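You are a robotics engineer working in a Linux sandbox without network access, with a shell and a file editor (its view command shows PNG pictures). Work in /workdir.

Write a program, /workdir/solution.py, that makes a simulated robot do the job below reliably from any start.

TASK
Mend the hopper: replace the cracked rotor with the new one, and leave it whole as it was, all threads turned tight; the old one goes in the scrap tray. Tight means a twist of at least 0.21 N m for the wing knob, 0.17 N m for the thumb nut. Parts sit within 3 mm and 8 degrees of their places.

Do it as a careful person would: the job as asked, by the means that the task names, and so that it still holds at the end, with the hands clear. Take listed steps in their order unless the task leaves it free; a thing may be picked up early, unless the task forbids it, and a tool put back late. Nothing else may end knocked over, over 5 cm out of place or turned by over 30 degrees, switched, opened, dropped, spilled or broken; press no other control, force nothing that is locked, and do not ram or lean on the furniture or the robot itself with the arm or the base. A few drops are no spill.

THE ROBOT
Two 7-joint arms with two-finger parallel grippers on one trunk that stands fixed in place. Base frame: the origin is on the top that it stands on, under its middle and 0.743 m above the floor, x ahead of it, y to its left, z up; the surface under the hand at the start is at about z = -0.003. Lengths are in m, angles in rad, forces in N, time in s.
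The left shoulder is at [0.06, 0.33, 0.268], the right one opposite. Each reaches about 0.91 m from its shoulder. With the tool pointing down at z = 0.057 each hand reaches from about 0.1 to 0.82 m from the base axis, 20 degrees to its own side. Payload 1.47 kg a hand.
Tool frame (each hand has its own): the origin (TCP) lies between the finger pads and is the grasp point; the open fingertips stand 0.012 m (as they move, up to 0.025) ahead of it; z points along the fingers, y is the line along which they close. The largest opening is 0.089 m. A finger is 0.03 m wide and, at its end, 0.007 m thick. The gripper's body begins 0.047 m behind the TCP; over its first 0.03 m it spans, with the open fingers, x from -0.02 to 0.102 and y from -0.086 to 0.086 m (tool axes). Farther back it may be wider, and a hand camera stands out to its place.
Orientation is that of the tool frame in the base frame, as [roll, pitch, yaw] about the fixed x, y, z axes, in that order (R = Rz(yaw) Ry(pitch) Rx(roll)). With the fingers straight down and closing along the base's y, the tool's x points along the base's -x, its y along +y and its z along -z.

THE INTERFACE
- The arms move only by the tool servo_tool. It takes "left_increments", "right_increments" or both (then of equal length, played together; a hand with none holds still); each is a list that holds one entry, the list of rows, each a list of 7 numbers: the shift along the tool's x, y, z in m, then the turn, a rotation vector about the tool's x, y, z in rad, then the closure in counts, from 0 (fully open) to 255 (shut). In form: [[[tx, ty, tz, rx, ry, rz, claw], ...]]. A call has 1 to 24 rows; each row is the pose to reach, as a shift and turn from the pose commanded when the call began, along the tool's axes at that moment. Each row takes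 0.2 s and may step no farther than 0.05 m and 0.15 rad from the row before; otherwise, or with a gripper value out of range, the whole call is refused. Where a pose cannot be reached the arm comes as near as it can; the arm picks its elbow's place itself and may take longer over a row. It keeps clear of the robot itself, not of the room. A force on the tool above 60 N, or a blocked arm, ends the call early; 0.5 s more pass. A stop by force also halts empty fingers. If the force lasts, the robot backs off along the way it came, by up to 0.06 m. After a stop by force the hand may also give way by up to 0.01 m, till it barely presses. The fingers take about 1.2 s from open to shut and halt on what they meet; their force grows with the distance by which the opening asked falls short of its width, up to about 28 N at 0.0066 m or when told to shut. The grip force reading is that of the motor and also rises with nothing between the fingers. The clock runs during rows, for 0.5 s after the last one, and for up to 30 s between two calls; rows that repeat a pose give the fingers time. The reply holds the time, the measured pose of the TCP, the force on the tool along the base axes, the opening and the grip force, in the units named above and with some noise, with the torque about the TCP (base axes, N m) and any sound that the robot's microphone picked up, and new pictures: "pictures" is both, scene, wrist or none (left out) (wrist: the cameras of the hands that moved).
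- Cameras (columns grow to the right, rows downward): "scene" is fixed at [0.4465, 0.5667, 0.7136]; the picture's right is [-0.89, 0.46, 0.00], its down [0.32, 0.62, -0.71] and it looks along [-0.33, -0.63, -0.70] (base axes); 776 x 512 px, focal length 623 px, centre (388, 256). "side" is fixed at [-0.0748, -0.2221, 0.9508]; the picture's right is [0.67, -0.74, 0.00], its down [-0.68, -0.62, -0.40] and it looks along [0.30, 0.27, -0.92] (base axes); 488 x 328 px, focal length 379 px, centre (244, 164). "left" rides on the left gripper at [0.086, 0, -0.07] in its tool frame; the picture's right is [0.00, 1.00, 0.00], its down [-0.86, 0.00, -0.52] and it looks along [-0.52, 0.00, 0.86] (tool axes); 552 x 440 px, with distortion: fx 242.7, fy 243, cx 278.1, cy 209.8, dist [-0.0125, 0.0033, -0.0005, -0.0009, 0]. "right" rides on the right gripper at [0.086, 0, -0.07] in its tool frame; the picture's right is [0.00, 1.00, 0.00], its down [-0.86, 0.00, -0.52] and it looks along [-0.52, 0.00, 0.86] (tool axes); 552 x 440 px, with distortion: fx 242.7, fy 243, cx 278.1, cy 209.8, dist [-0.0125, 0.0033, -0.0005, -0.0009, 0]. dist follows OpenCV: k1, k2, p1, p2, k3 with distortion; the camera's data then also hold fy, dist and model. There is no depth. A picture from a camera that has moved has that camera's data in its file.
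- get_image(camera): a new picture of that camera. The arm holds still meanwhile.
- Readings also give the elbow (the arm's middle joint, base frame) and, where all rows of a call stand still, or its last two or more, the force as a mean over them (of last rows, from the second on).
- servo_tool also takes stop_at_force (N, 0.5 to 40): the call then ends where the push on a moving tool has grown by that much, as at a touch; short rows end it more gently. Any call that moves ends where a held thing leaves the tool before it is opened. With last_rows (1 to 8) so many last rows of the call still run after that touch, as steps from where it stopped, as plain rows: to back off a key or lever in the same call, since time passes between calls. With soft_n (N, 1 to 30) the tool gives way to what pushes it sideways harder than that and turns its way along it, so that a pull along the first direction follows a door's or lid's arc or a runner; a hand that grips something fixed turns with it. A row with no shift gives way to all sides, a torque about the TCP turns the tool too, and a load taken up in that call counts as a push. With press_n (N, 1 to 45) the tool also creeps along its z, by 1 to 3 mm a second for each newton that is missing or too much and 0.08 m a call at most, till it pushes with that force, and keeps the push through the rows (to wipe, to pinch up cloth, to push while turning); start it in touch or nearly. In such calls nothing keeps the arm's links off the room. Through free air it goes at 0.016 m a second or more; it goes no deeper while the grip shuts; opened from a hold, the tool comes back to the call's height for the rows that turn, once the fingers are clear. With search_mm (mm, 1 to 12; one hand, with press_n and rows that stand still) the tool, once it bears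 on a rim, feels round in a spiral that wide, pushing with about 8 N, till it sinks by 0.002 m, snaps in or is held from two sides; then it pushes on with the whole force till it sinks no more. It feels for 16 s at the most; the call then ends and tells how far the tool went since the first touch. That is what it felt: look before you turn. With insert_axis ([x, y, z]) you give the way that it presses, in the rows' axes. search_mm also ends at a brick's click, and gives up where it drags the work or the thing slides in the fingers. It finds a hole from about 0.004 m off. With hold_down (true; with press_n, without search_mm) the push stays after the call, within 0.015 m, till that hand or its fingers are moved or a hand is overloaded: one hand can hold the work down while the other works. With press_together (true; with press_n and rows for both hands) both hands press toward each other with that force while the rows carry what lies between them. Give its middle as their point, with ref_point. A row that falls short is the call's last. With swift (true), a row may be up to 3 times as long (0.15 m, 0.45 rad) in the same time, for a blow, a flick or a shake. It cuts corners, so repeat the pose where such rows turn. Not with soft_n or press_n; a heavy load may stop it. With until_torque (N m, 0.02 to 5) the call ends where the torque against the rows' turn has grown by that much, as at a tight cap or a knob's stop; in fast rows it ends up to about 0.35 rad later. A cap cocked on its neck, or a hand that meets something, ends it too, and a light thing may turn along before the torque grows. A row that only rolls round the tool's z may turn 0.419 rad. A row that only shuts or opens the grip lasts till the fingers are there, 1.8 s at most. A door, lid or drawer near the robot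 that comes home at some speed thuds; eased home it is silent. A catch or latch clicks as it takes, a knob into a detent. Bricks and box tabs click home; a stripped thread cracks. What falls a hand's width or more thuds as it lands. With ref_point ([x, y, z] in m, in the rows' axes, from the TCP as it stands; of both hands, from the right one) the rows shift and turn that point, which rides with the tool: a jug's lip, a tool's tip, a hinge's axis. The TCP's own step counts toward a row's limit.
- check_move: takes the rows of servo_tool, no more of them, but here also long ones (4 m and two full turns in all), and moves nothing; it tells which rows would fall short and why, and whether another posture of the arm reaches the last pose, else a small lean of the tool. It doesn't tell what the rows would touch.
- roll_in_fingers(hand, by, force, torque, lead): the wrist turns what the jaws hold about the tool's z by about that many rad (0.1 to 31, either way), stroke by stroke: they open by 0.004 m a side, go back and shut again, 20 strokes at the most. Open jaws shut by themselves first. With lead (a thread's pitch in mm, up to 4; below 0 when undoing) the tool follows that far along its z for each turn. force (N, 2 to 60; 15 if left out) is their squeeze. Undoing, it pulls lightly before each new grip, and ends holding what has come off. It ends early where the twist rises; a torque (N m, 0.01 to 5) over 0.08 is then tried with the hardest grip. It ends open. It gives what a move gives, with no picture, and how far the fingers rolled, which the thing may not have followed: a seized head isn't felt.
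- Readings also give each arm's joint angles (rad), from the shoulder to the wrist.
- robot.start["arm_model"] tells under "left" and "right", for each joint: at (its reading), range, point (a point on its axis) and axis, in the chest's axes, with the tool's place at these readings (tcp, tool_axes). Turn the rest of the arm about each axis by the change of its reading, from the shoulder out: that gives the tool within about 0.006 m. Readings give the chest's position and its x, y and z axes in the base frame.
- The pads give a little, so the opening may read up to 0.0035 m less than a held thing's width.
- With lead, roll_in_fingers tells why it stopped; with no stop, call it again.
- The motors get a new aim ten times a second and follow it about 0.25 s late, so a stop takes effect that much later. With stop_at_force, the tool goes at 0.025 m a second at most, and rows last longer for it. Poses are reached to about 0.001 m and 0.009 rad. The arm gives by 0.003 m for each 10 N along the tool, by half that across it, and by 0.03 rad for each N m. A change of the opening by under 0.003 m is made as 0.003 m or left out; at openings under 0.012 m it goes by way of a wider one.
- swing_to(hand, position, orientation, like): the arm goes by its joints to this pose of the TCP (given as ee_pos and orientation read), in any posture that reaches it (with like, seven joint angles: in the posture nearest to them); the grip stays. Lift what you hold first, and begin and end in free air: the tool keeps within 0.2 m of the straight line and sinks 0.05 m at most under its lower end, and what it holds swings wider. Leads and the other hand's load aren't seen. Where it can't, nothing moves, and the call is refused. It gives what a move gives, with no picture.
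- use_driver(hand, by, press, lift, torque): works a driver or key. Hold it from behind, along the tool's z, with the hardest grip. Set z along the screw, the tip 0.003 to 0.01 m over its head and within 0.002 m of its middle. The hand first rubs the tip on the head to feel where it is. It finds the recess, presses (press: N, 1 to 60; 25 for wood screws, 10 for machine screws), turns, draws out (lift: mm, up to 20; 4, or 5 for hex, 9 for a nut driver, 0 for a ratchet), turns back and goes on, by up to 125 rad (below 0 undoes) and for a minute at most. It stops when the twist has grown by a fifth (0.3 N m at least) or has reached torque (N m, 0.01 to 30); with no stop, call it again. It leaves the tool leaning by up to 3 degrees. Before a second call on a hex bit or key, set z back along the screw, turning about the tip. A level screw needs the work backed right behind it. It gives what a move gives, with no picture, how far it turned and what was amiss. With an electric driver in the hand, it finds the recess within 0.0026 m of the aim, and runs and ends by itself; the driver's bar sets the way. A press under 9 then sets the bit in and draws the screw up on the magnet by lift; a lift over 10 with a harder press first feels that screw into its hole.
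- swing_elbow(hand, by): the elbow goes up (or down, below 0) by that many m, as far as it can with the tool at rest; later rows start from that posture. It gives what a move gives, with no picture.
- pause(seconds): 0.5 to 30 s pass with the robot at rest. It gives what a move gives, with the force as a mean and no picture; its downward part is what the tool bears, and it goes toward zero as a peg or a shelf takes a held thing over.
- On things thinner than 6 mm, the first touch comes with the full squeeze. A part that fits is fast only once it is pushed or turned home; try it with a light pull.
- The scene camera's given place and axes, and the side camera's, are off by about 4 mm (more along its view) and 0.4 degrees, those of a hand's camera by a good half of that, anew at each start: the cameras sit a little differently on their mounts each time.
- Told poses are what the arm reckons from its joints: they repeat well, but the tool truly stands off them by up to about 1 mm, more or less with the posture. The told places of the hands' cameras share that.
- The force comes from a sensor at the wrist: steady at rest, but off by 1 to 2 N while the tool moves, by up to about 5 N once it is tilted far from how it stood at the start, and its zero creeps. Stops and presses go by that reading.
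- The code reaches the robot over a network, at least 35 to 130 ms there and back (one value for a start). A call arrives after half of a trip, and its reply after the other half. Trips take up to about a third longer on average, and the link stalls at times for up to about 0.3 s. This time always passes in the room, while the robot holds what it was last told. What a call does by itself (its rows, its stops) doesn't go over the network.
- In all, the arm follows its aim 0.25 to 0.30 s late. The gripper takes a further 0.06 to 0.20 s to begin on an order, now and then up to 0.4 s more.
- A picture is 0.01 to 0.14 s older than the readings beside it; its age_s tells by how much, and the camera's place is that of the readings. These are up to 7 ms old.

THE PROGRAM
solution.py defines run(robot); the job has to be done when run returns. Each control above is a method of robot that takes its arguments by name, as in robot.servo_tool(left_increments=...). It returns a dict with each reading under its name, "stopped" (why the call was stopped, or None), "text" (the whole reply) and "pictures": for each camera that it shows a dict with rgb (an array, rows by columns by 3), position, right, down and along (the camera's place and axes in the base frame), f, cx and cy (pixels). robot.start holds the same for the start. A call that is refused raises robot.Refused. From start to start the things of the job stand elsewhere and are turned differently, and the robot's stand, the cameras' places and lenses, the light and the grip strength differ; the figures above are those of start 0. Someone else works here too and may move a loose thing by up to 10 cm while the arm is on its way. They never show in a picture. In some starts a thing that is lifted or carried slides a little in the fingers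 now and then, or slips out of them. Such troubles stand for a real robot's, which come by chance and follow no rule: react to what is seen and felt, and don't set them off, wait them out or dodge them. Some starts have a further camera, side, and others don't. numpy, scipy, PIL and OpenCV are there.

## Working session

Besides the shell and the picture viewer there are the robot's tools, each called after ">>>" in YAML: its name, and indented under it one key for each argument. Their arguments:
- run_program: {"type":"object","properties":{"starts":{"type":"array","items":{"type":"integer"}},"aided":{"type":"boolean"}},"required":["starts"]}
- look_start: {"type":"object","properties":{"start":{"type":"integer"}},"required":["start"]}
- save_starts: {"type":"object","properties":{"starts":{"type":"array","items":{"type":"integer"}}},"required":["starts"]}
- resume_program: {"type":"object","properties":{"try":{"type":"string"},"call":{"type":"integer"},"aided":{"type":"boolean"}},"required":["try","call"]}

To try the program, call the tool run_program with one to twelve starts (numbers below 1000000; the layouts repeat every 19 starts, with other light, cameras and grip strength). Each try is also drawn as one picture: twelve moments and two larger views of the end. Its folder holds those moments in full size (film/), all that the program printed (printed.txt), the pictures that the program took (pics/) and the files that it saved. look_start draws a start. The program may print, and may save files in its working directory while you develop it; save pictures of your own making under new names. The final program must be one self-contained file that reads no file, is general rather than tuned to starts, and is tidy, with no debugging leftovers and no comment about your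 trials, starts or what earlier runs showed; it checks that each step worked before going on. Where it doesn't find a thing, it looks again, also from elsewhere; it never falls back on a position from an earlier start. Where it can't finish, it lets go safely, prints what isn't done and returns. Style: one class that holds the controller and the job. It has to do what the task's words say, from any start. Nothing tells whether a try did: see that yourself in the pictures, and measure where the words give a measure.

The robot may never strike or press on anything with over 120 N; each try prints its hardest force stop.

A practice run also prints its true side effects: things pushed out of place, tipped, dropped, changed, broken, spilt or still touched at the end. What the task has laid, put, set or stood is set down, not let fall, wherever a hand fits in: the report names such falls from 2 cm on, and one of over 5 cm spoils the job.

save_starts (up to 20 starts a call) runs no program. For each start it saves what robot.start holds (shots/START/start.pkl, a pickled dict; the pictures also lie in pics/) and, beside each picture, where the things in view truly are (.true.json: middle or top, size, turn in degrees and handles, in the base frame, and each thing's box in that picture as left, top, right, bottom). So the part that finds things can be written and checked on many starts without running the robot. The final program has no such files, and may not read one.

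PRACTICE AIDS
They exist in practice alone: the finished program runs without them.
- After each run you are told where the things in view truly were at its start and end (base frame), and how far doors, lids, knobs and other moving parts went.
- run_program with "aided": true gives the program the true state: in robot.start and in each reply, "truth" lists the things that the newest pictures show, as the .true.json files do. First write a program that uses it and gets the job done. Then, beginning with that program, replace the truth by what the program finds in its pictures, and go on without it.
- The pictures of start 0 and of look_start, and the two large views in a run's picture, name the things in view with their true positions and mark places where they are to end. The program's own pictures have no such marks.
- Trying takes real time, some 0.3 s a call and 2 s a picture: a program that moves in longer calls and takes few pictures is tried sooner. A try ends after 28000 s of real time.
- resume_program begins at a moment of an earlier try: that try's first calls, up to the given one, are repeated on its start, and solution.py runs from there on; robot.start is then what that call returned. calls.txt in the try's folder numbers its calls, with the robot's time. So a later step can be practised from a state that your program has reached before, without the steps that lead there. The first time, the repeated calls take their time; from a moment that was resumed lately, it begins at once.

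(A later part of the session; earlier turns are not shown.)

```bash
cd /workdir && ls . dev && wc -l dev/*.py && sed -n 1,420p dev/core.py
```

```text
.:
__pycache__
dev
pics
runs
shots
solution.py
start0

dev:
base.py
build.sh
cal1.py
cal2.py
common.py
core.py
core_025.py
debug.py
e1.py
e10.py
e11.py
e12.py
e13.py
e14.py
e15.py
e16.py
e17.py
e18.py
e2.py
e3.py
e4.py
e5.py
e6.py
e7.py
e8.py
e9.py
ed.py
kin.py
last.sh
lg.sh
mont.py
off.py
pick.py
sm.py
sv.py
t1.py
t2.py
t3.py
t4.py
v.py
vis.py
z.py
    57 dev/base.py
    33 dev/cal1.py
    39 dev/cal2.py
    29 dev/common.py
  1350 dev/core.py
  1220 dev/core_025.py
    75 dev/debug.py
    24 dev/e1.py
    38 dev/e10.py
    31 dev/e11.py
    24 dev/e12.py
    25 dev/e13.py
    35 dev/e14.py
    23 dev/e15.py
    33 dev/e16.py
    14 dev/e17.py
    16 dev/e18.py
    30 dev/e2.py
    14 dev/e3.py
    27 dev/e4.py
    23 dev/e5.py
    29 dev/e6.py
    33 dev/e7.py
    21 dev/e8.py
    43 dev/e9.py
    13 dev/ed.py
    56 dev/kin.py
    15 dev/mont.py
    41 dev/off.py
    10 dev/pick.py
    19 dev/sm.py
    10 dev/sv.py
    21 dev/t1.py
    31 dev/t2.py
    32 dev/t3.py
    11 dev/t4.py
     9 dev/v.py
    97 dev/vis.py
     9 dev/z.py
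  3660 total
"""Mend the hopper: replace its cracked rotor with the new one.

Things are found by matching their outlines with the edges in the hand cameras' pictures.
Poses are 4x4 frames. Shapes are in nominal mm about the middle of a thing's foot; their
common scale, the table's height and how each camera sits on its mount are measured first.
"""
from itertools import product
from types import SimpleNamespace as Record

import cv2
import numpy as np
from numpy.linalg import inv, norm
from scipy import ndimage
from scipy.spatial.transform import Rotation

HANDS = ("left", "right")
FULL_GAP = 0.0887
TIP = 0.0255  # the nearly shut fingertips stand this far ahead of the TCP
PAD = 0.015  # half the width of a finger
LEANS = -0.55, 1.3  # how far the hand can lean over the table, toward its camera and away from it
SURVEY = [(0.40, 0.30, 0.34), (0.40, -0.02, 0.34), (0.25, -0.02, 0.32), (0.25, 0.34, 0.32)]
AMPLE = 0.03  # more clearance than this is no better
TALLEST, SLOPE = 0.3, 0.28  # how high other things on the table may be, and how they lean back
MAP_CORNER, MAP_CELLS, MAP_STEP = np.array([-0.1, -0.6]), (180, 290), 0.005

GREY, BLUE, YELLOW, RED = range(4)
GOOD_MATCH = 0.55  # share of a visible outline that has to lie on edges
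ON_TABLE = [0.004, 0.004, 0, 0, 0, 0.1]  # doubt about a pose: shifts, then turns
IN_HAND = [0.004, 0.004, 0.003, 0.08, 0.08, 0.1]
FALLEN = [0.006, 0.006, 0.006, 0.25, 0.25, 0.25]
CAMERA_DOUBT = [0.003] * 3 + [0.005] * 3


def frame(shift=(0, 0, 0), turn=(0, 0, 0)):
    pose = np.eye(4)
    pose[:3, :3], pose[:3, 3] = cv2.Rodrigues(np.array(turn, float))[0], shift
    return pose


def spin(angle):
    return frame(turn=(0, 0, angle))


def raised(pose, height):
    return frame((0, 0, height)) @ pose


def backed(pose, distance):
    return pose @ frame((0, 0, -distance))


def leaning(angle):
    return frame(turn=(0, angle, 0))


def at_least(pose, height):
    return raised(pose, max(0, height - pose[2, 3]))


def downward(position, heading):
    """The tool pointing straight down, its camera looking toward the heading."""
    return frame(position) @ spin(heading) @ leaning(np.pi)


def apply(pose, points):
    return points @ pose[:3, :3].T + pose[:3, 3]


def turn_of(pose):
    return Rotation.from_matrix(pose[:3, :3]).as_rotvec()


def heading_of(pose):
    """Which way a thing's x, or a downward tool's camera, points; told by their y."""
    return np.arctan2(-pose[0, 1], pose[1, 1])


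def apart(pose, other):
    return norm(pose[:2, 3] - other[:2, 3])


def rows_for(poses, gaps):
    """The robot's rows for poses in the tool's frame; their turn may go on past half a turn."""
    rows, last = [], np.zeros(3)
    for pose, gap in zip(poses, np.broadcast_to(gaps, len(poses))):
        short = turn_of(pose)
        long = short * (1 - 2 * np.pi / max(norm(short), 1e-9))
        last = long if norm(long - last) < norm(short - last) - 1 else short
        rows.append(np.r_[pose[:3, 3], last, 255 * (1 - min(gap / FULL_GAP, 1))].tolist())
    return rows


def angles_round(count):
    return np.arange(count) * 2 * np.pi / count


def ring(radius, count, edge, at=(0, 0)):
    """Outline rows: x, y, outward normal, then the edge (foot, top, colour, sign of its step).

    A negative radius gives a hole.
    """
    normals = np.c_[np.cos(angles_round(count)), np.sin(angles_round(count))]
    return np.c_[at + radius * normals, normals, np.tile(edge, (count, 1))]


def oblong(half_x, half_y, spacing, edge, at=(0, 0), corner=1.0):
    """Outline rows of a rectangle without its corners."""
    rows = []
    for side in (1, -1):
        xs, ys = (np.linspace(corner - half, half - corner, 2 + int(2 * half / spacing))
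                  for half in (half_x, half_y))
        rows += [(at[0] + x, at[1] + side * half_y, 0, side, *edge) for x in xs]
        rows += [(at[0] + side * half_x, at[1] + y, side, 0, *edge) for y in ys]
    return np.array(rows)


def solid(radius, foot, top, inner=-np.inf, at=(0, 0), core=(0, 0)):
    """An upright prism: what lies between two distances from an oblong core, or from a point."""
    return (*at, radius, foot, top, inner, *core, 0)


def lathed(*profile):
    """Points of a round body, from pairs of radius and height."""
    return np.vstack([ring(radius, 24, [height])[:, [0, 1, 4]] for radius, height in profile])


def hand_balls(gap):
    """The hand as balls (x, y, z, radius) in the tool frame; the first 12 are its fingertips."""
    y = 500 * gap
    half = [(x, y + 3.5, z, 4) for x in (-11, 0, 11) for z in (21.5, 10)]
    half += [(-8, y + 7.5, -7, 8), (8, y + 7.5, -7, 8), (0, y + 10, -24, 15), (0, y + 24, -40, 18),
             (0, y / 2 + 31, -64, 20), (0, 33, -90, 24)]
    both = [(x, side * y, z, radius) for x, y, z, radius in half for side in (1, -1)]
    middle = [(0, 0, -120, 45), (0, 0, -190, 45), (80, 0, -82, 32), (60, 0, -120, 35)]
    return np.array(both + middle) / 1000


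def beside(points, solids):
    """The level distances from points to the cores of solids."""
    x, y = (points[..., axis] - solids[:, axis] for axis in (0, 1))
    cos, sin = np.cos(solids[:, 8]), np.sin(solids[:, 8])
    x, y = abs(x * cos + y * sin) - solids[:, 6], abs(y * cos - x * sin) - solids[:, 7]
    return np.hypot(x.clip(min=0), y.clip(min=0)) + np.maximum(x, y).clip(max=0)


def make_thing(name, outlines, solids, symmetry, lumps=(), **more):
    """Small things also come as convex lumps (face 0), with bores in their top (1) or foot (-1)."""
    return Record(name=name, outline=np.vstack(outlines), solids=np.array(solids, float),
                  colour=int(outlines[0][0, 6]), lumps=lumps, symmetry=symmetry, pose=None,
                  seated=False, astray=False, **more)


def make_base():
    return make_thing(
        "hopper",
        [oblong(60.1, 57.85, 6, (6.8, 48.8, GREY, -1), corner=6),
         oblong(113.4, 63, 7, (6.8, 6.8, GREY, 0), corner=4), ring(45, 36, (49.7, 49.7, GREY, 1))],
        [solid(0, 0, 6.8, core=(113.4, 63)), solid(2, 6.8, 49.4, core=(58.1, 55.9)),
         solid(5.5, 49.4, 81.2), *(solid(6, 6.8, 49.6, at=(x, 0)) for x in (-95.5, 95.5)),
         *(solid(3, 49.6, 63, at=(x, 0)) for x in (-95.5, 95.5))], 2)


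# A part is gripped over its width, with the fingertips at tip_height, by one of its grips
# (sideways offset, heading), turned by one of loose_turns. It goes on its seat turned by one
# of seat_turns, and sinks by lead_in once it is in line. A thread is worked in strokes that
# span the given angles from the grip, with some spare turn for tightening; the fingers stay
# within a window of angles from square to the hopper, where they clear the bowl.
def make_nut(side):
    return make_thing(
        "thumb nut",
        [ring(11, 32, (5.1, 14.1, YELLOW, 1)), ring(-2.85, 12, (14.3, 14.3, YELLOW, 1))],
        [solid(11.7, 0, 14.1)], 360,
        [(lathed((11, 5.1), (11, 14.1)), 0), (lathed((5.7, 0), (5.7, 6)), 0),
         (lathed((2.85, 14.3)), 1), (lathed((2.85, 0)), -1)],
        seat=(95.5 * side, 0, 53.2), lead_in=3.6, middle=9.6,
        width=23, tip_height=3.5, grips=[(0, 0)], loose_turns=angles_round(24),
        seat_turns=np.add.outer([0, 0.15, -0.15, 0.3, -0.3, 0.45, -0.45], [0, np.pi]).ravel(),
        thread=Record(length=5.8, turns=6.5, engaged=6.5, span=(-0.41, 0.41), window=0.56, spare=0,
                      opening=29, strokes=4, step=0.06, tight=0.17, proofs=4))


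def make_knob():
    body = ring(9.85, 28, (0, 17, RED, 1))
    wings = oblong(19.2, 3, 2, (3.3, 16.5, RED, 1), corner=1.5)
    return make_thing(
        "wing knob", [body[abs(body[:, 1]) > 5], wings[abs(wings[:, 0]) > 13.5]],
        [solid(10.3, 0, 18), solid(0, 3.3, 16.5, core=(19.2, 3))], 2,
        [(lathed((9.85, 0), (9.85, 16.7), (7, 18.6), (2.5, 19.7)), 0),
         (np.array([*product((-19.1, 19.1), (-3, 3), (3.5, 16.3))]), 0), (lathed((2.85, 0)), -1)],
        seat=(0, 0, 72.7), lead_in=2.9, middle=9.8, width=20.2, tip_height=3.5, grips=[(0, 0)],
        loose_turns=angles_round(2), seat_turns=angles_round(24),
        thread=Record(length=6, turns=6.5, engaged=6.5, span=(0, np.pi), window=np.inf, spare=1,
                      opening=52, strokes=1, step=0.025, tight=0.21, proofs=8))


def make_bowl():
    ears = oblong(107.4, 11.85, 3, (0, 3.6, BLUE, 1), corner=2)
    return make_thing(
        "bowl",
        [ring(59, 60, (70.2, 70.2, BLUE, 1)), ring(-40.2, 30, (8, 9.5, BLUE, 1)),
         ears[abs(ears[:, 0]) > 64]]
        + [ring(-3.6, 10, (0, 3.6, BLUE, 1), (x, 0)) for x in (-95.5, 95.5)],
        [solid(60, 35, 70.2, 54), solid(55, 9, 35, 50), solid(54, 0, 9, 42),
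         *(solid(0, 0, 3.6, at=(x, 0), core=(27.4, 11.9)) for x in (-80, 80))], 2,
        seat=(0, 0, 49.6), lead_in=13, middle=35, width=5, tip_height=53.5,
        grips=list(product((56.2, -56.2), angles_round(2))), loose_turns=[0], seat_turns=[0],
        thread=None)


def make_rotor(name):
    face, top = (5, 5.1, GREY, 0), (22.7, 22.7, GREY, 0)
    holes = [ring(-12.1, 14, face, at) for at in ring(28.4, 6, face)[:, :2]]
    return make_thing(
        name, [ring(44, 48, face), ring(12.7, 16, top), ring(-4.6, 6, top), *holes],
        [solid(44, 0, 5.1), solid(13.5, 0, 22.7)], 6, seat=(0, 0, 49.6), lead_in=19, middle=11,
        width=25, tip_height=8, grips=[(0, 0)], loose_turns=angles_round(24),
        seat_turns=angles_round(6), thread=None)


def make_tray(half_x, half_y, height):
    rim = oblong(half_x, half_y, 6, (height / 3, height, YELLOW, 1), corner=18)
    core = half_x - 10, half_y - 10
    return make_thing("scrap tray", [rim], [solid(11, 0, height, 3, core=core),
                                            solid(11, 0, 4, core=core)], 2)


class HopperMender:
    """Sees, plans and moves. A step that goes wrong raises RuntimeError and is tried anew."""

    def __init__(self, robot):
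        self.robot, self.reply = robot, robot.start
        self.arms = {hand: self.read_arm(hand) for hand in HANDS}
        self.hand = "left"  # the one at work; the other waits out of the way
        self.held = None
        self.grip = None  # the tool in the frame of what it holds
        self.scale = 0.001  # metres per nominal mm
        self.table = 0.0
        self.room = self.tall_room = None  # maps of the distance to unknown things
        self.out_of_reach = []
        self.base, self.bowl, self.knob = make_base(), make_bowl(), make_knob()
        self.nuts = [make_nut(1), make_nut(-1)]
        self.old, self.new = make_rotor("cracked rotor"), make_rotor("new rotor")
        self.tray = None
        self.things = [self.base, self.bowl, *self.nuts, self.knob, self.old, self.new]

    # ---- The job ----

    def mend(self):
        steps = [("look over the table", self.survey, None)]
        steps += [(f"take off the {part.name}", self.set_aside, part)
                  for part in (*self.nuts, self.bowl, self.knob)]
        steps += [("put the cracked rotor in the scrap tray", self.scrap, self.old)]
        steps += [(f"fit the {part.name}", self.install, part)
                  for part in (self.new, self.knob, self.bowl, *self.nuts)]
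        for number, (text, step, part) in enumerate(steps):
            if not self.attempt(text, step, *([part] if part else [])):
                print("Not done: " + "; ".join(text for text, _, _ in steps[number:]) + ".")
                break
        else:
            print("The hopper is mended.")
        self.attempt("move the hand clear", self.park)

    def attempt(self, text, step, *arguments):
        for _ in range(6):
            try:
                step(*arguments)
                return True
            except (RuntimeError, self.robot.Refused) as trouble:
                print(f"Trying to {text}: {trouble}")
                self.let_go()
        return False

    def let_go(self):
        """Back away with an empty hand, setting down whatever it still holds."""
        for action in (self.withdraw, self.put_on_table, self.lower_here, self.withdraw):
            try:
                if self.held or action == self.withdraw:
                    action()
            except (RuntimeError, self.robot.Refused) as trouble:
                print(f"Letting go: {trouble}")

    def set_aside(self, part):
        self.take(part, self.choose_grasp(part))
        self.put_on_table()

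    def scrap(self, part):
        self.take(part, self.choose_grasp(part))
        for _ in range(3):
            expected = self.tray.pose
            _, pose = self.best_turn(raised(self.tray.pose, 0.004), angles_round(12), self.tray)
            self.travel(raised(pose @ self.grip, 0.11))
            view = self.snap()
            self.see_held(view)
            if not self.locate(self.tray, view):
                self.find(self.tray)
            elif apart(self.tray.pose, expected) < 0.006:
                break
        self.set_down(pose)
        if not self.locate(self.tray, self.snap()):
            self.find(self.tray)
        if apart(part.pose, self.tray.pose) > 0.03:
            raise RuntimeError("it does not lie in the tray")

    def install(self, part):
        if part.seated:
            origin = self.reach_for(part, self.choose_grasp(part, way=1))
        else:
            self.fetch(part)
            origin = self.insert(part)
        if part.thread:
            self.screw_home(part, origin)
        self.release(part)

    def fetch(self, part):
        """Take a part so that it can go on its seat, if need be by way of a better place."""
        prospects = {}
        for hand, (number, grip) in product(HANDS, enumerate(part.grips)):
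            tools = [self.seat(part) @ self.grip_frame(part, grip, turn) for turn in part.seat_turns]
            prospects[hand, number] = max(self.rate(hand, tool, part, 1) for tool in tools)
        plan = self.choose_grasp(part, prospects=prospects)
        if plan.score < min(0.005, max(prospects.values()) - 0.01):
            self.take(part, self.choose_grasp(part))
            self.put_on_table(also_for=max(prospects, key=prospects.get)[0])
            plan = self.choose_grasp(part, prospects=prospects)
        self.take(part, plan)

    # ---- Taking and setting down ----

    def reach_for(self, part, plan):
        """Bring the open fingers round a part, checking on the way that it is still there."""
        self.use(plan.hand)
        self.set_gap(part.width * self.scale + 0.018)
        expected = part.pose
        self.travel(raised(part.pose @ plan.grip, 0.07))
        if not self.locate(part, self.snap()):
            self.find(part)
            self.travel(raised(part.pose @ plan.grip, 0.07))
        if apart(part.pose, expected) > 0.012:
            raise RuntimeError(f"the {part.name} has moved")
        self.require_reach(part.pose @ plan.grip, plan.sweep)
        self.move(raised(part.pose @ plan.grip, 0.035), stop_at_force=5)
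        if self.move(part.pose @ plan.grip, stop_at_force=4):
            raise RuntimeError(f"the fingers met something over the {part.name}")
        expected = part.pose
        if self.locate(part, self.snap()) and apart(part.pose, expected) > 0.005:
            raise RuntimeError(f"the {part.name} is not between the fingers")
        self.settle(part.pose @ plan.grip)
        return self.tool()

    def take(self, part, plan):
        origin = self.reach_for(part, plan)
        if part.seated and part.thread:
            self.unscrew(part, origin)
            grip = self.grip_frame(part, part.grips[0])
        else:
            grip = inv(part.pose) @ origin
        self.set_gap(0)
        self.require_grip(part)
        if self.move(raised(self.tool(), 0.02), stop_at_force=7):
            raise RuntimeError(f"the {part.name} does not come away")
        self.held, self.grip, part.seated = part, grip, False
        self.move(raised(self.tool(), part.lead_in * self.scale + 0.008), step=0.01)

    def put_on_table(self, also_for=None):
        pose = self.free_spot({self.hand, also_for or self.hand})
        self.travel(raised(pose @ self.grip, 0.05))
        self.see_held(self.snap())
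        self.set_down(pose)

    def set_down(self, pose):
        part = self.held
        if self.touch_down(pose @ self.grip, 0.012) > 0.006:
            raise RuntimeError(f"something is in the way of the {part.name}")
        part.pose = pose
        self.release(part)

    def touch_down(self, goal, margin):
        """Lower the tool till it bears on something; give how far over the goal it ends."""
        if not self.move(raised(goal, margin), stop_at_force=4):
            self.move(raised(goal, -margin), step=0.002, stop_at_force=2)
        return self.tool()[2, 3] - goal[2, 3]

    def release(self, part):
        self.held = None
        self.set_gap(part.width * self.scale + 0.018)
        self.move(raised(self.tool(), 0.08), step=0.02)
        if not self.locate(part, self.snap()):
            self.find(part)

    def withdraw(self):
        if not self.held:
            self.set_gap(max(self.read("finger_gap"), 0.04))
        self.move(at_least(self.tool(), self.table + 0.19), step=0.02)

    def lower_here(self):
        self.move(raised(self.tool(), self.table - self.tool()[2, 3]), stop_at_force=3)
        self.held = None

    def require_grip(self, part):
        if abs(self.read("finger_gap") - part.width * self.scale) > 0.0035:
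            raise RuntimeError(f"the fingers do not hold the {part.name}")

    # ---- Fitting and threads ----

    def seat(self, part):
        """Where a part sits on the hopper, as far down its thread as it is screwed."""
        thread = part.thread
        proud = thread.length * np.clip(1 - thread.engaged / thread.turns, 0, 1) if thread else 0
        return self.base.pose @ frame(self.scale * np.add(part.seat, (0, 0, proud)))

    def insert(self, part):
        """Set the held part on its shaft or studs, and start its thread if it has one."""
        lead_in = part.lead_in * self.scale
        for _ in range(3):
            if part.symmetry > 100:
                self.grip = spin(-heading_of(self.grip)) @ self.grip
            _, pose = self.best_turn(self.seat(part), part.seat_turns, self.grip, part, 1)
            on_base, expected = inv(self.base.pose) @ pose, self.base.pose
            self.travel(raised(pose @ self.grip, lead_in + 0.04))
            view = self.snap()
```

```bash
cd /workdir && sed -n 420,880p dev/core.py
```

```text
            view = self.snap()
            self.see_held(view)
            if not self.locate(self.base, view):
                self.find(self.base)
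                continue
            if apart(self.base.pose, expected) > 0.012:
                continue
            goal = self.base.pose @ on_base @ self.grip
            self.require_reach(goal, self.sweep(part, 1, goal))
            self.move(raised(goal, lead_in + 0.02), stop_at_force=4)
            if not self.move(raised(goal, lead_in + 0.003), stop_at_force=4):
                self.settle(raised(goal, lead_in + 0.003))
            if self.start_thread(part, goal) if part.thread else self.slide_on(goal):
                self.held, part.pose, part.seated = None, self.seat(part), True
                return goal
            self.move(raised(self.tool(), lead_in + 0.03), step=0.01)
        raise RuntimeError(f"the {part.name} does not go on")

    def lower_to(self, height):
        """Go straight down to a touch, at most to just under this height; give how far over it."""
        self.move(raised(self.tool(), height - 0.004 - self.tool()[2, 3]), 0.002, stop_at_force=2)
        return self.tool()[2, 3] - height

    def slide_on(self, goal):
        """Lower the held part onto its seat, feeling round for it if it bears on the rim."""
        if self.lower_to(goal[2, 3]) > 0.003:
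            self.play([frame()] * 2, press_n=4.5, search_mm=3,
                      insert_axis=(-self.tool()[2, :3]).tolist())
        return abs(self.tool()[2, 3] - goal[2, 3]) < 0.003

    def start_thread(self, part, goal):
        """Dab round till the part drops onto its thread; turn it back, then on till it catches."""
        lead_in, highest = part.lead_in * self.scale, -1
        back, ahead = self.span(part, 1, goal)
        for dab in range(20):
            if dab:
                offset = 0.0006 * np.sqrt(dab) * spin(2.4 * dab)[:3, 0]
                self.move(at_least(self.tool(), goal[2, 3] + lead_in + 0.003))
                self.move(raised(frame(offset) @ goal, lead_in + 0.003))
            height = self.lower_to(goal[2, 3])
            highest = max(highest, height)
            if not -0.003 < height < lead_in + 0.003:
                break
            if not dab or height < max(lead_in / 2, highest - 0.0015):
                poses = self.roll_rows(1, 0, back) + self.roll_rows(1, back, min(ahead, 0.9), 0.2)
                self.play([frame((0, 0, 0.0001 * n)) @ pose for n, pose in enumerate(poses)])
                if self.is_fast():
                    return True
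        return False

    def is_fast(self):
        """Pull lightly at what the fingers hold."""
        for steps in range(1, 7):
            self.play([frame((0, 0, -0.0006))])
            if np.median(self.arms[self.hand].weights[-3:]) - self.read("ft_force")[2] > 2:
                self.play([frame((0, 0, 0.0006 * min(steps, 2)))])
                return True
        return False

    def begin_work(self, part, way, origin):
        """What turning a part needs to know. The fingers are open, so the twist felt is zero."""
        return Record(part=part, thread=part.thread, way=way, origin=origin,
                      span=self.span(part, way, origin), zero=self.read("torque")[2])

    def unscrew(self, part, origin):
        work, thread = self.begin_work(part, -1, origin), part.thread
        self.set_gap(0)
        self.require_grip(part)
        twists = self.wrench(work, 0.1, lambda twists: len(twists) > 6 and max(twists[-6:]) < 0.08)
        if max(twists[-6:]) >= 0.08:
            raise RuntimeError(f"the {part.name} does not come loose")
        self.play(self.roll_rows(-1, 0, max(work.span[1] - self.turned(work), 0)))
        thread.engaged -= work.span[1] / (2 * np.pi)
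        while thread.engaged > 0.5 or self.is_fast():
            if thread.engaged < -thread.turns:
                thread.engaged = thread.turns / 2
                raise RuntimeError(f"the {part.name} does not come off its thread")
            self.strokes(work)
        thread.engaged = 0

    def screw_home(self, part, origin):
        thread, work = part.thread, self.begin_work(part, 1, origin)
        self.set_gap(0)
        self.require_grip(part)
        snug = self.play(self.roll_rows(1, 0, max(work.span[1] - self.turned(work), 0), 0.2),
                         until_torque=0.1)
        self.set_gap(thread.opening * self.scale)
        tool = self.tool()
        self.settle(downward((*self.seat(part)[:2, 3], tool[2, 3]), heading_of(tool)))
        work = self.begin_work(part, 1, origin)
        while not snug:
            if thread.engaged > 2 * thread.turns:
                thread.engaged = thread.turns / 2
                raise RuntimeError(f"the {part.name} does not draw tight")
            snug = self.strokes(work)
        thread.engaged = thread.turns
        self.set_gap(0)
        twists = self.wrench(work, thread.step, lambda twists: twists[-1] > 0.32
                             or sum(t >= thread.tight + 0.04 for t in twists) >= thread.proofs)
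        part.pose = self.seat(part)
        if max(twists) < thread.tight + 0.01:
            raise RuntimeError(f"the {part.name} took only {max(twists):.2f} N m")

    def turned(self, work):
        """How far the hand has turned, the way that the work goes, from where it gripped."""
        return (work.way * turn_of(inv(work.origin) @ self.tool())[2] + 1) % (2 * np.pi) - 1

    @staticmethod
    def roll_rows(way, start, end, step=0.415):
        count = max(1, int(np.ceil(abs(end - start) / step)))
        return [spin(way * angle) for angle in np.linspace(start, end, count + 1)[1:]]

    def regrip(self, work, gap, strokes=0):
        """Open, turn back and grip again at the part's height, after so many quick strokes."""
        grasp = self.seat(work.part) @ self.grip_frame(work.part, work.part.grips[0])
        advance = frame((0, 0, np.clip(self.tool()[2, 3] - grasp[2, 3], -0.002, 0.002)))
        back, ahead = np.array(work.span) - min(self.turned(work), work.span[1] + 0.05)
        rows, at = [], 0
        for stroke in range(strokes + 1):
            if stroke:
                rows += [(pose, gap) for pose in self.roll_rows(work.way, back, ahead)]
                at = ahead
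            poses = [spin(work.way * at)] + self.roll_rows(work.way, at, back)
            rows += [(pose, work.thread.opening * self.scale) for pose in poses] + [(poses[-1], gap)]
        self.play([frame()] + [advance @ pose for pose, _ in rows],
                  gaps=[rows[0][1]] + [gap for _, gap in rows])

    def strokes(self, work):
        """Turn the part on by a few light strokes; tell whether the last one met resistance."""
        span = work.span[1] - work.span[0]
        self.regrip(work, work.part.width * self.scale - 0.0045, work.thread.strokes - 1)
        self.require_grip(work.part)
        work.thread.engaged += work.way * work.thread.strokes * span / (2 * np.pi)
        work.part.pose = self.seat(work.part)
        if work.way < 0:
            return self.play(self.roll_rows(-1, 0, span))
        return self.play(self.roll_rows(1, 0, span, 0.06 + span / 20), gaps=0, until_torque=0.1)

    def wrench(self, work, step, enough):
        """Turn in small steps with the hardest grip; give the twists felt, at rest, on the way."""
        end = work.span[1] + (work.thread.spare if work.way > 0 else 0)
        twists = []
        while len(twists) < 60 and not (twists and enough(twists)):
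            if self.turned(work) + step > end + 0.03:
                self.regrip(work, 0)
            self.play([spin(work.way * step)], gaps=0)
            twists.append(work.way * (self.read("torque")[2] - work.zero))
            self.require_grip(work.part)
        return twists

    # ---- Moving ----

    def read(self, name):
        return self.reply[f"{self.hand}_{name}"]

    def tool(self):
        turn = Rotation.from_euler("xyz", self.read("orientation")).as_rotvec()
        return frame(self.read("ee_pos"), turn)

    def note(self, reply):
        """Take in new readings and keep track of what the hand holds."""
        self.reply = reply
        part = self.held
        if part:
            part.pose = self.tool() @ inv(self.grip)
            if self.read("finger_gap") < 0.4 * part.width * self.scale:
                self.held, part.pose = None, frame((*part.pose[:2, 3], self.table))
                raise RuntimeError(f"the {part.name} slipped out of the fingers")

    def play(self, poses, gaps=None, **options):
        """Run through poses given in the tool's frame; tell whether the call ended early."""
        arm = self.arms[self.hand]
        gaps = np.atleast_1d(arm.gap if gaps is None else gaps)
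        arm.gap = gaps[-1]
        options[f"{self.hand}_increments"] = [rows_for(poses, gaps)]
        self.note(self.robot.servo_tool(**options))
        return bool(self.reply["stopped"])

    def set_gap(self, gap):
        self.play([frame()], gaps=gap)

    def move(self, goal, step=0.04, **options):
        """Go straight to a pose; tell whether the tool was stopped on the way."""
        for _ in range(4):
            way = inv(self.tool()) @ goal
            shift, turn = way[:3, 3], turn_of(way)
            count = 1 + int(max(norm(shift) / step, norm(turn) / 0.14))
            shares = np.arange(1, min(count, 24) + 1) / count
            if self.play([frame(share * shift, share * turn) for share in shares], **options):
                return True
            if count <= 24:
                break
        if norm((self.tool() - goal)[:3, 3]) > max(0.008, step):
            self.out_of_reach.append((self.hand, goal))
            raise RuntimeError("the arm fell short")
        return False

    def settle(self, goal):
        for _ in range(4):
            way = inv(self.tool()) @ goal
            if norm(way[:2, 3]) < 0.0005 and abs(way[2, 3]) < 0.0012 and norm(turn_of(way)) < 0.012:
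                break
            self.move(self.tool() @ frame(0.7 * way[:3, 3], 0.7 * turn_of(way)), step=0.003)

    def travel(self, goal):
        """Go over to a pose; if the robot finds no way there, give its mast a wider berth."""
        try:
            if not self.glide(goal):
                self.swing(goal)
        except self.robot.Refused:
            start, end = (at_least(pose, self.table + 0.25) for pose in (self.tool(), goal))
            first, last = (frame((max(0, 0.23 - pose[0, 3]), 0, 0)) @ pose for pose in (start, end))
            self.move(start)
            self.move(first, step=0.02)
            self.swing(last)
            self.move(end, step=0.02)
            self.move(goal, step=0.02)

    def glide(self, goal):
        """Go straight over to a near pose, as low as is clear; tell whether there is such a way."""
        start = self.tool()
        ends = [self.posture(self.hand, pose) for pose in (start, goal)]
        if apart(start, goal) > 0.3 or any(angles is None for angles in ends):
            return False
        wanted = np.minimum(*(self.gaps(self.hand, angles) for angles in ends)).clip(max=0.022)
        for height in max(start[2, 3], goal[2, 3]) + np.arange(0, 0.2, 0.015):
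            first, last = (at_least(pose, height) for pose in (start, goal))
            way = inv(first) @ last
            path = [self.posture(self.hand, first @ frame(share * way[:3, 3], share * turn_of(way)))
                    for share in np.linspace(0, 1, 16)]
            if any(angles is None for angles in path) or abs(np.diff(path, axis=0)).max() > 0.4:
                return False
            if all((self.gaps(self.hand, angles) > wanted - 0.002).all() for angles in path):
                if not self.in_reach([first, last, goal]):
                    return False
                for pose in (first, last, goal):
                    if norm(pose - self.tool()) > 0.01 and self.move(pose, step=0.02):
                        raise RuntimeError("the arm was stopped on its way")
                return True
        return False

    def swing(self, goal):
        """Swing over to a pose, no higher than it takes to pass clear of everything."""
        start, best = self.tool(), None
        for height in self.table + np.arange(0.15, 0.5, 0.025):
            ends = [at_least(pose, height) for pose in (start, goal)]
            first, last = (self.posture(self.hand, pose) for pose in ends)
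            if last is None:
                continue
            path = np.linspace(self.read("joint angles") if first is None else first, last, 20)
            clearance = min(0.025, *(self.gaps(self.hand, angles).min() for angles in path))
            if best is None or clearance > best.clearance + 0.001:
                best = Record(clearance=clearance, ends=ends, angles=last)
            if clearance >= 0.025:
                break
        if best is None:
            raise RuntimeError("the place is out of reach")
        if best.ends[0][2, 3] > start[2, 3] + 0.003:
            self.move(best.ends[0], step=0.03)
        self.note(self.robot.swing_to(
            hand=self.hand, position=best.ends[1][:3, 3].tolist(), like=best.angles.tolist(),
            orientation=Rotation.from_matrix(goal[:3, :3]).as_euler("xyz").tolist()))
        if self.reply["stopped"]:
            raise RuntimeError("the arm was stopped on its way")
        if best.ends[1][2, 3] > goal[2, 3] + 0.003:
            self.move(goal, step=0.02)

    def park(self):
        self.travel(downward((0.28, self.arms[self.hand].points[0, 1], 0.55), np.pi))

    def use(self, hand):
        if hand != self.hand:
            self.park()
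            self.hand = hand
        if not self.arms[hand].calibrated:
            self.calibrate(self.look_round(self.round_hopper()))

    def in_reach(self, poses):
        """Ask the robot whether the tool gets through these poses."""
        rows = rows_for([inv(self.tool()) @ pose for pose in poses], self.read("finger_gap"))
        reply = self.robot.check_move(**{f"{self.hand}_increments": [rows]})
        return "fall short" not in reply["text"]

    def require_reach(self, goal, sweep=(0, 0)):
        if not self.in_reach([goal @ spin(angle) for angle in np.linspace(*sweep, 6)]):
            self.out_of_reach.append((self.hand, goal))
            raise RuntimeError("the arm does not get there this way")

    # ---- Planning ----

    def read_arm(self, hand):
        model = self.reply["arm_model"][hand]
        chest, tool = frame(self.reply["chest position"]), frame(model["tcp"])
        chest[:3, :3] = np.transpose(self.reply["chest axes"])
        tool[:3, :3] = np.transpose(model["tool_axes"])
        return Record(at=np.array(model["at"]), limits=np.array(model["range"]), tool=chest @ tool,
                      points=apply(chest, np.array(model["point"])),
                      axes=np.array(model["axis"]) @ chest[:3, :3].T,
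                      gap=FULL_GAP, weights=[], mount=frame(), white=None, calibrated=False)

    def links(self, hand, angles):
        """The tool's pose and the joints' places and axes at these joint angles."""
        arm, motion, points, axes = self.arms[hand], frame(), [], []
        for point, axis, angle in zip(arm.points, arm.axes, angles - arm.at):
            points.append(apply(motion, point))
            axes.append(motion[:3, :3] @ axis)
            motion = motion @ frame(point, angle * axis) @ frame(-point)
        return motion @ arm.tool, np.array(points), np.array(axes)

    def posture(self, hand, goal):
        """Joint angles that reach a pose with the elbow straight up, or None."""
        arm, free = self.arms[hand], [0, 1, 3, 4, 5, 6]
        side = np.sign(arm.axes[0, 2])
        bearing = np.arctan2(*(goal[:2, 3] - arm.points[0, :2])[::-1])
        roll = side * (bearing - heading_of(goal)) + np.pi
        angles = np.array([side * bearing, 0, 0, 2.2, 0, 1, roll])
        for _ in range(30):
            tool, points, axes = self.links(hand, angles)
            error = np.r_[goal[:3, 3] - tool[:3, 3], 0.3 * turn_of(goal @ inv(tool))]
            if norm(error) < 1e-4:
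                angles[6] = (angles[6] + np.pi) % (2 * np.pi) - np.pi
                slack = np.minimum(angles - arm.limits[:, 0], arm.limits[:, 1] - angles)
                return angles if slack.min() > 0.03 else None
            jacobian = np.r_[np.cross(axes, tool[:3, 3] - points).T, 0.3 * axes.T][:, free]
            change = jacobian.T @ np.linalg.solve(jacobian @ jacobian.T + 1e-4 * np.eye(6), error)
            angles[free] += change * min(1, 0.5 / abs(change).max())
        return None

    def solids(self, things):
        """The things' solids in the base frame; those of a tilted thing are drawn round it."""
        rows = [np.empty((0, 9))]
        for thing in things:
            if thing.pose is not None:
                solids, cos, sin = self.scale * thing.solids, abs(thing.pose[2, 2]), norm(thing.pose[2, :2])
                middles = apply(thing.pose, np.c_[solids[:, :2], solids[:, 3:5].mean(axis=1)])
                half, wide = (solids[:, 4] - solids[:, 3]) / 2, solids[:, 2] + solids[:, 7]
                up, out = half * cos + wide * sin, half * sin
                rows.append(np.c_[middles[:, :2], solids[:, 2] + out, middles[:, 2] - up,
                                  middles[:, 2] + up, solids[:, 5] - out, solids[:, 6:8],
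                                  np.full(len(solids), heading_of(thing.pose))])
        return np.vstack(rows)

    def stand(self):
        """The robot's mast, and then the arms' pedestals, as solids."""
        mast = [solid(0.065, -1, 0.075), solid(0.04, -1, 0.12, at=(0.055, 0)), solid(0.03, -1, 2)]
        return np.array(mast + [solid(radius, -1, top, at=arm.points[0, :2])
                                for arm in self.arms.values()
                                for radius, top in ((0.06, 0.34), (0.085, 0.012))])

    @staticmethod
    def on_map(grid, points):
        cells = (points[:, :2] - MAP_CORNER).T / MAP_STEP
        return ndimage.map_coordinates(grid, cells, order=1, mode="nearest")

    def gaps(self, hand, angles, opening=None, skip=()):
        """The distances from each piece of the arm, and of its load, to each obstacle.

        With an opening given, the hand is at work and its fingertips may skim what lies under them.
        """
        tool, points, _ = self.links(hand, angles)
        forearm = np.r_[np.linspace(points[3], points[5], 4), points[6:]]
        balls = hand_balls(opening or self.read("finger_gap"))
        balls = np.r_[np.c_[apply(tool, balls[:, :3]), balls[:, 3]], np.c_[forearm, [0.045] * 5]]
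        tips, forearm = slice(12), slice(len(balls) - 5, len(balls))
        if self.held and not opening:
            load = apply(tool @ inv(self.grip), self.scale * self.held.outline[::2, [0, 1, 4]])
            balls = np.r_[balls, np.c_[load, np.full(len(load), 0.005)]]
        table = solid(9, -1, self.table)
        solids = np.r_[self.stand(), [table], self.solids(self.all_but(self.held, *skip))]
        out, over = beside(balls[:, None], solids), balls[:, 2:3] - solids[:, 4]
        gaps = np.max([out - solids[:, 2], solids[:, 5] - out, over, solids[:, 3] - balls[:, 2:3]], 0)
        gaps[forearm, 3:7] = 1  # the robot itself keeps its arms off the pedestals
        if opening:
            gaps[tips][over[tips] > 0.0032] = 1
        if self.room is not None:
            heights = balls[:, 2] - self.table
            low = np.maximum(self.on_map(self.room, balls), heights - 0.015)
            tall = self.on_map(self.tall_room, balls[:, :2] - np.outer(heights, (SLOPE, 0)))
            gaps = np.c_[gaps, np.where(balls[:, 3] > 0.019, low, 1), np.maximum(tall, heights - TALLEST)]
        return gaps - balls[:, 3:]

    def span(self, part, way, tool):
        """From and to which angle, counted the way that a part is turned, its strokes go."""
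        askew = way * ((heading_of(self.base.pose) - heading_of(tool) + np.pi / 2) % np.pi - np.pi / 2)
        return np.clip(part.thread.span, -part.thread.window - askew, part.thread.window - askew)

    def sweep(self, part, way, tool):
        """Between which angles the tool turns to do up (way 1) or undo (way -1) a part."""
        if not (way and part.thread):
            return 0, 0
        return way * (self.span(part, way, tool) + (0, part.thread.spare if way > 0 else 0))

    def rate(self, hand, tool, part=None, way=0, opening=0.045):
        """How well a pose suits for work, mostly by its clearance; with a way, on the hopper."""
        arm, angles = self.arms[hand], self.posture(hand, tool)
        if angles is None or self.barred(hand, tool):
            return -1
        sweep = self.sweep(part, way, tool)
        rolls = np.linspace(*sweep, 1 + int(np.ceil(np.ptp(sweep) / 0.42)))
        rolls = angles[6] + rolls * np.sign(arm.axes[6] @ arm.tool[:3, 2])
        if abs(rolls).max() > arm.limits[6, 1] - 0.02:
            return -1
        skip = [part, *self.hopper()] if way else [part]
        clear = min(self.gaps(hand, np.r_[angles[:6], roll], opening, skip).min() for roll in rolls)
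        score = min(AMPLE, clear, 5 * clear - 0.012)
        blinded = self.bowl.seated and apart(tool @ frame((0.086, 0, 0)), self.base.pose) < 0.05
        stretch = max(0, norm(tool[:2, 3] - arm.points[0, :2]) - 0.62)
        turning = abs(angles[6] - self.reply[f"{hand}_joint angles"][6])
        cramp = np.ptp(part.thread.span) - np.ptp(self.span(part, way, tool)) if any(sweep) else 0
        return (score - 0.018 * (hand != "left") - 0.008 * blinded - 0.3 * stretch
                - 0.0005 * turning - 0.03 * cramp)

    def grip_frame(self, part, grip, turn=0, lean=0):
        """The tool in the part's frame; it leans about the middle of where the pads touch."""
        offset, heading = grip
        tips = part.tip_height - (0 if part.seated else 1.5)
        pads = (0, offset * self.scale, tips * self.scale + 0.006 + 0.008 * abs(lean))
        return backed(spin(turn) @ downward(pads, heading) @ leaning(lean), TIP - 0.006)

    def choose_grasp(self, part, way=-1, prospects=None):
        """The best hand and grip. Prospects tell how well each of them suits the part's seat."""
        way = way if part.seated else 0
        turns = min(part.loose_turns, part.seat_turns, key=len) if way else part.loose_turns
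        leans = [0, 0.25, -0.25, 0.45, -0.45, 0.65, -0.65]
        if way or prospects:
            leans = leans[:3 if part is self.new else 1]
        best = None
        for lean in leans:
            if best and best.score > 0.02 - 0.02 * abs(lean):
                break
            for hand, (number, grip), turn in product(HANDS, enumerate(part.grips), turns):
                grip = self.grip_frame(part, grip, turn, lean)
                score = self.rate(hand, part.pose @ grip, part, way) - 0.02 * abs(lean)
                if prospects:
                    score = min(score, prospects[hand, number]) + 0.01 * score
                if best is None or score > best.score + 0.0002:
                    best = Record(score=score, hand=hand, grip=grip, width=part.width * self.scale,
                                  margin=0.018,
                                  sweep=self.sweep(part, way, part.pose @ grip))
        return best

    def choose_pinch(self, part):
        """The best way to take a small part, however it lies, with a corner of the pads."""
        lines = [part.pose[:3, :3] @ spin(turn)[:3, 0] for turn in angles_round(min(2 * part.symmetry, 24))]
        lines = [line for line in lines if abs(line[2]) < np.abs(lines)[:, 2].min() + 0.1]
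        lines += [side * part.pose[:3, 2] for side in (1, -1) if abs(part.pose[2, 2]) < 0.2]
        cloud, plans = self.cloud(part, part.pose), []
        for hand, line, lean in product(HANDS, lines, (0, 0.3, -0.3, 0.6, 0.9, 1.15)):
            side = np.copysign(1, lean)
            corner = downward((*self.middle(part)[:2], cloud[:, 2].min() + 0.001),
                              np.arctan2(-line[0], line[1])) @ frame((0.0064 * lean - 0.005 * side, 0, 0))
            tool = corner @ leaning(lean) @ frame((side * PAD, 0, -TIP))
            across = apply(inv(tool), cloud)[:, 1]
            tool = tool @ frame((0, (across.min() + across.max()) / 2, 0))
            plan = Record(hand=hand, grip=inv(part.pose) @ tool, width=np.ptp(across), margin=0.011,
                          sweep=(0, 0), score=1)
            for pose in (tool, *(backed(tool, way) for way in (0.015, 0.035, 0.07))):
                if plan.score > -0.05:
                    score = self.rate(hand, pose, part, opening=plan.width + plan.margin)
                    plan.score = min(plan.score, score, 0.004 + 0.1 * score)
            plan.score += 0.1 * plan.width - 0.004 * self.rest(part, plan.grip)[0] - 0.002 * abs(lean)
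```

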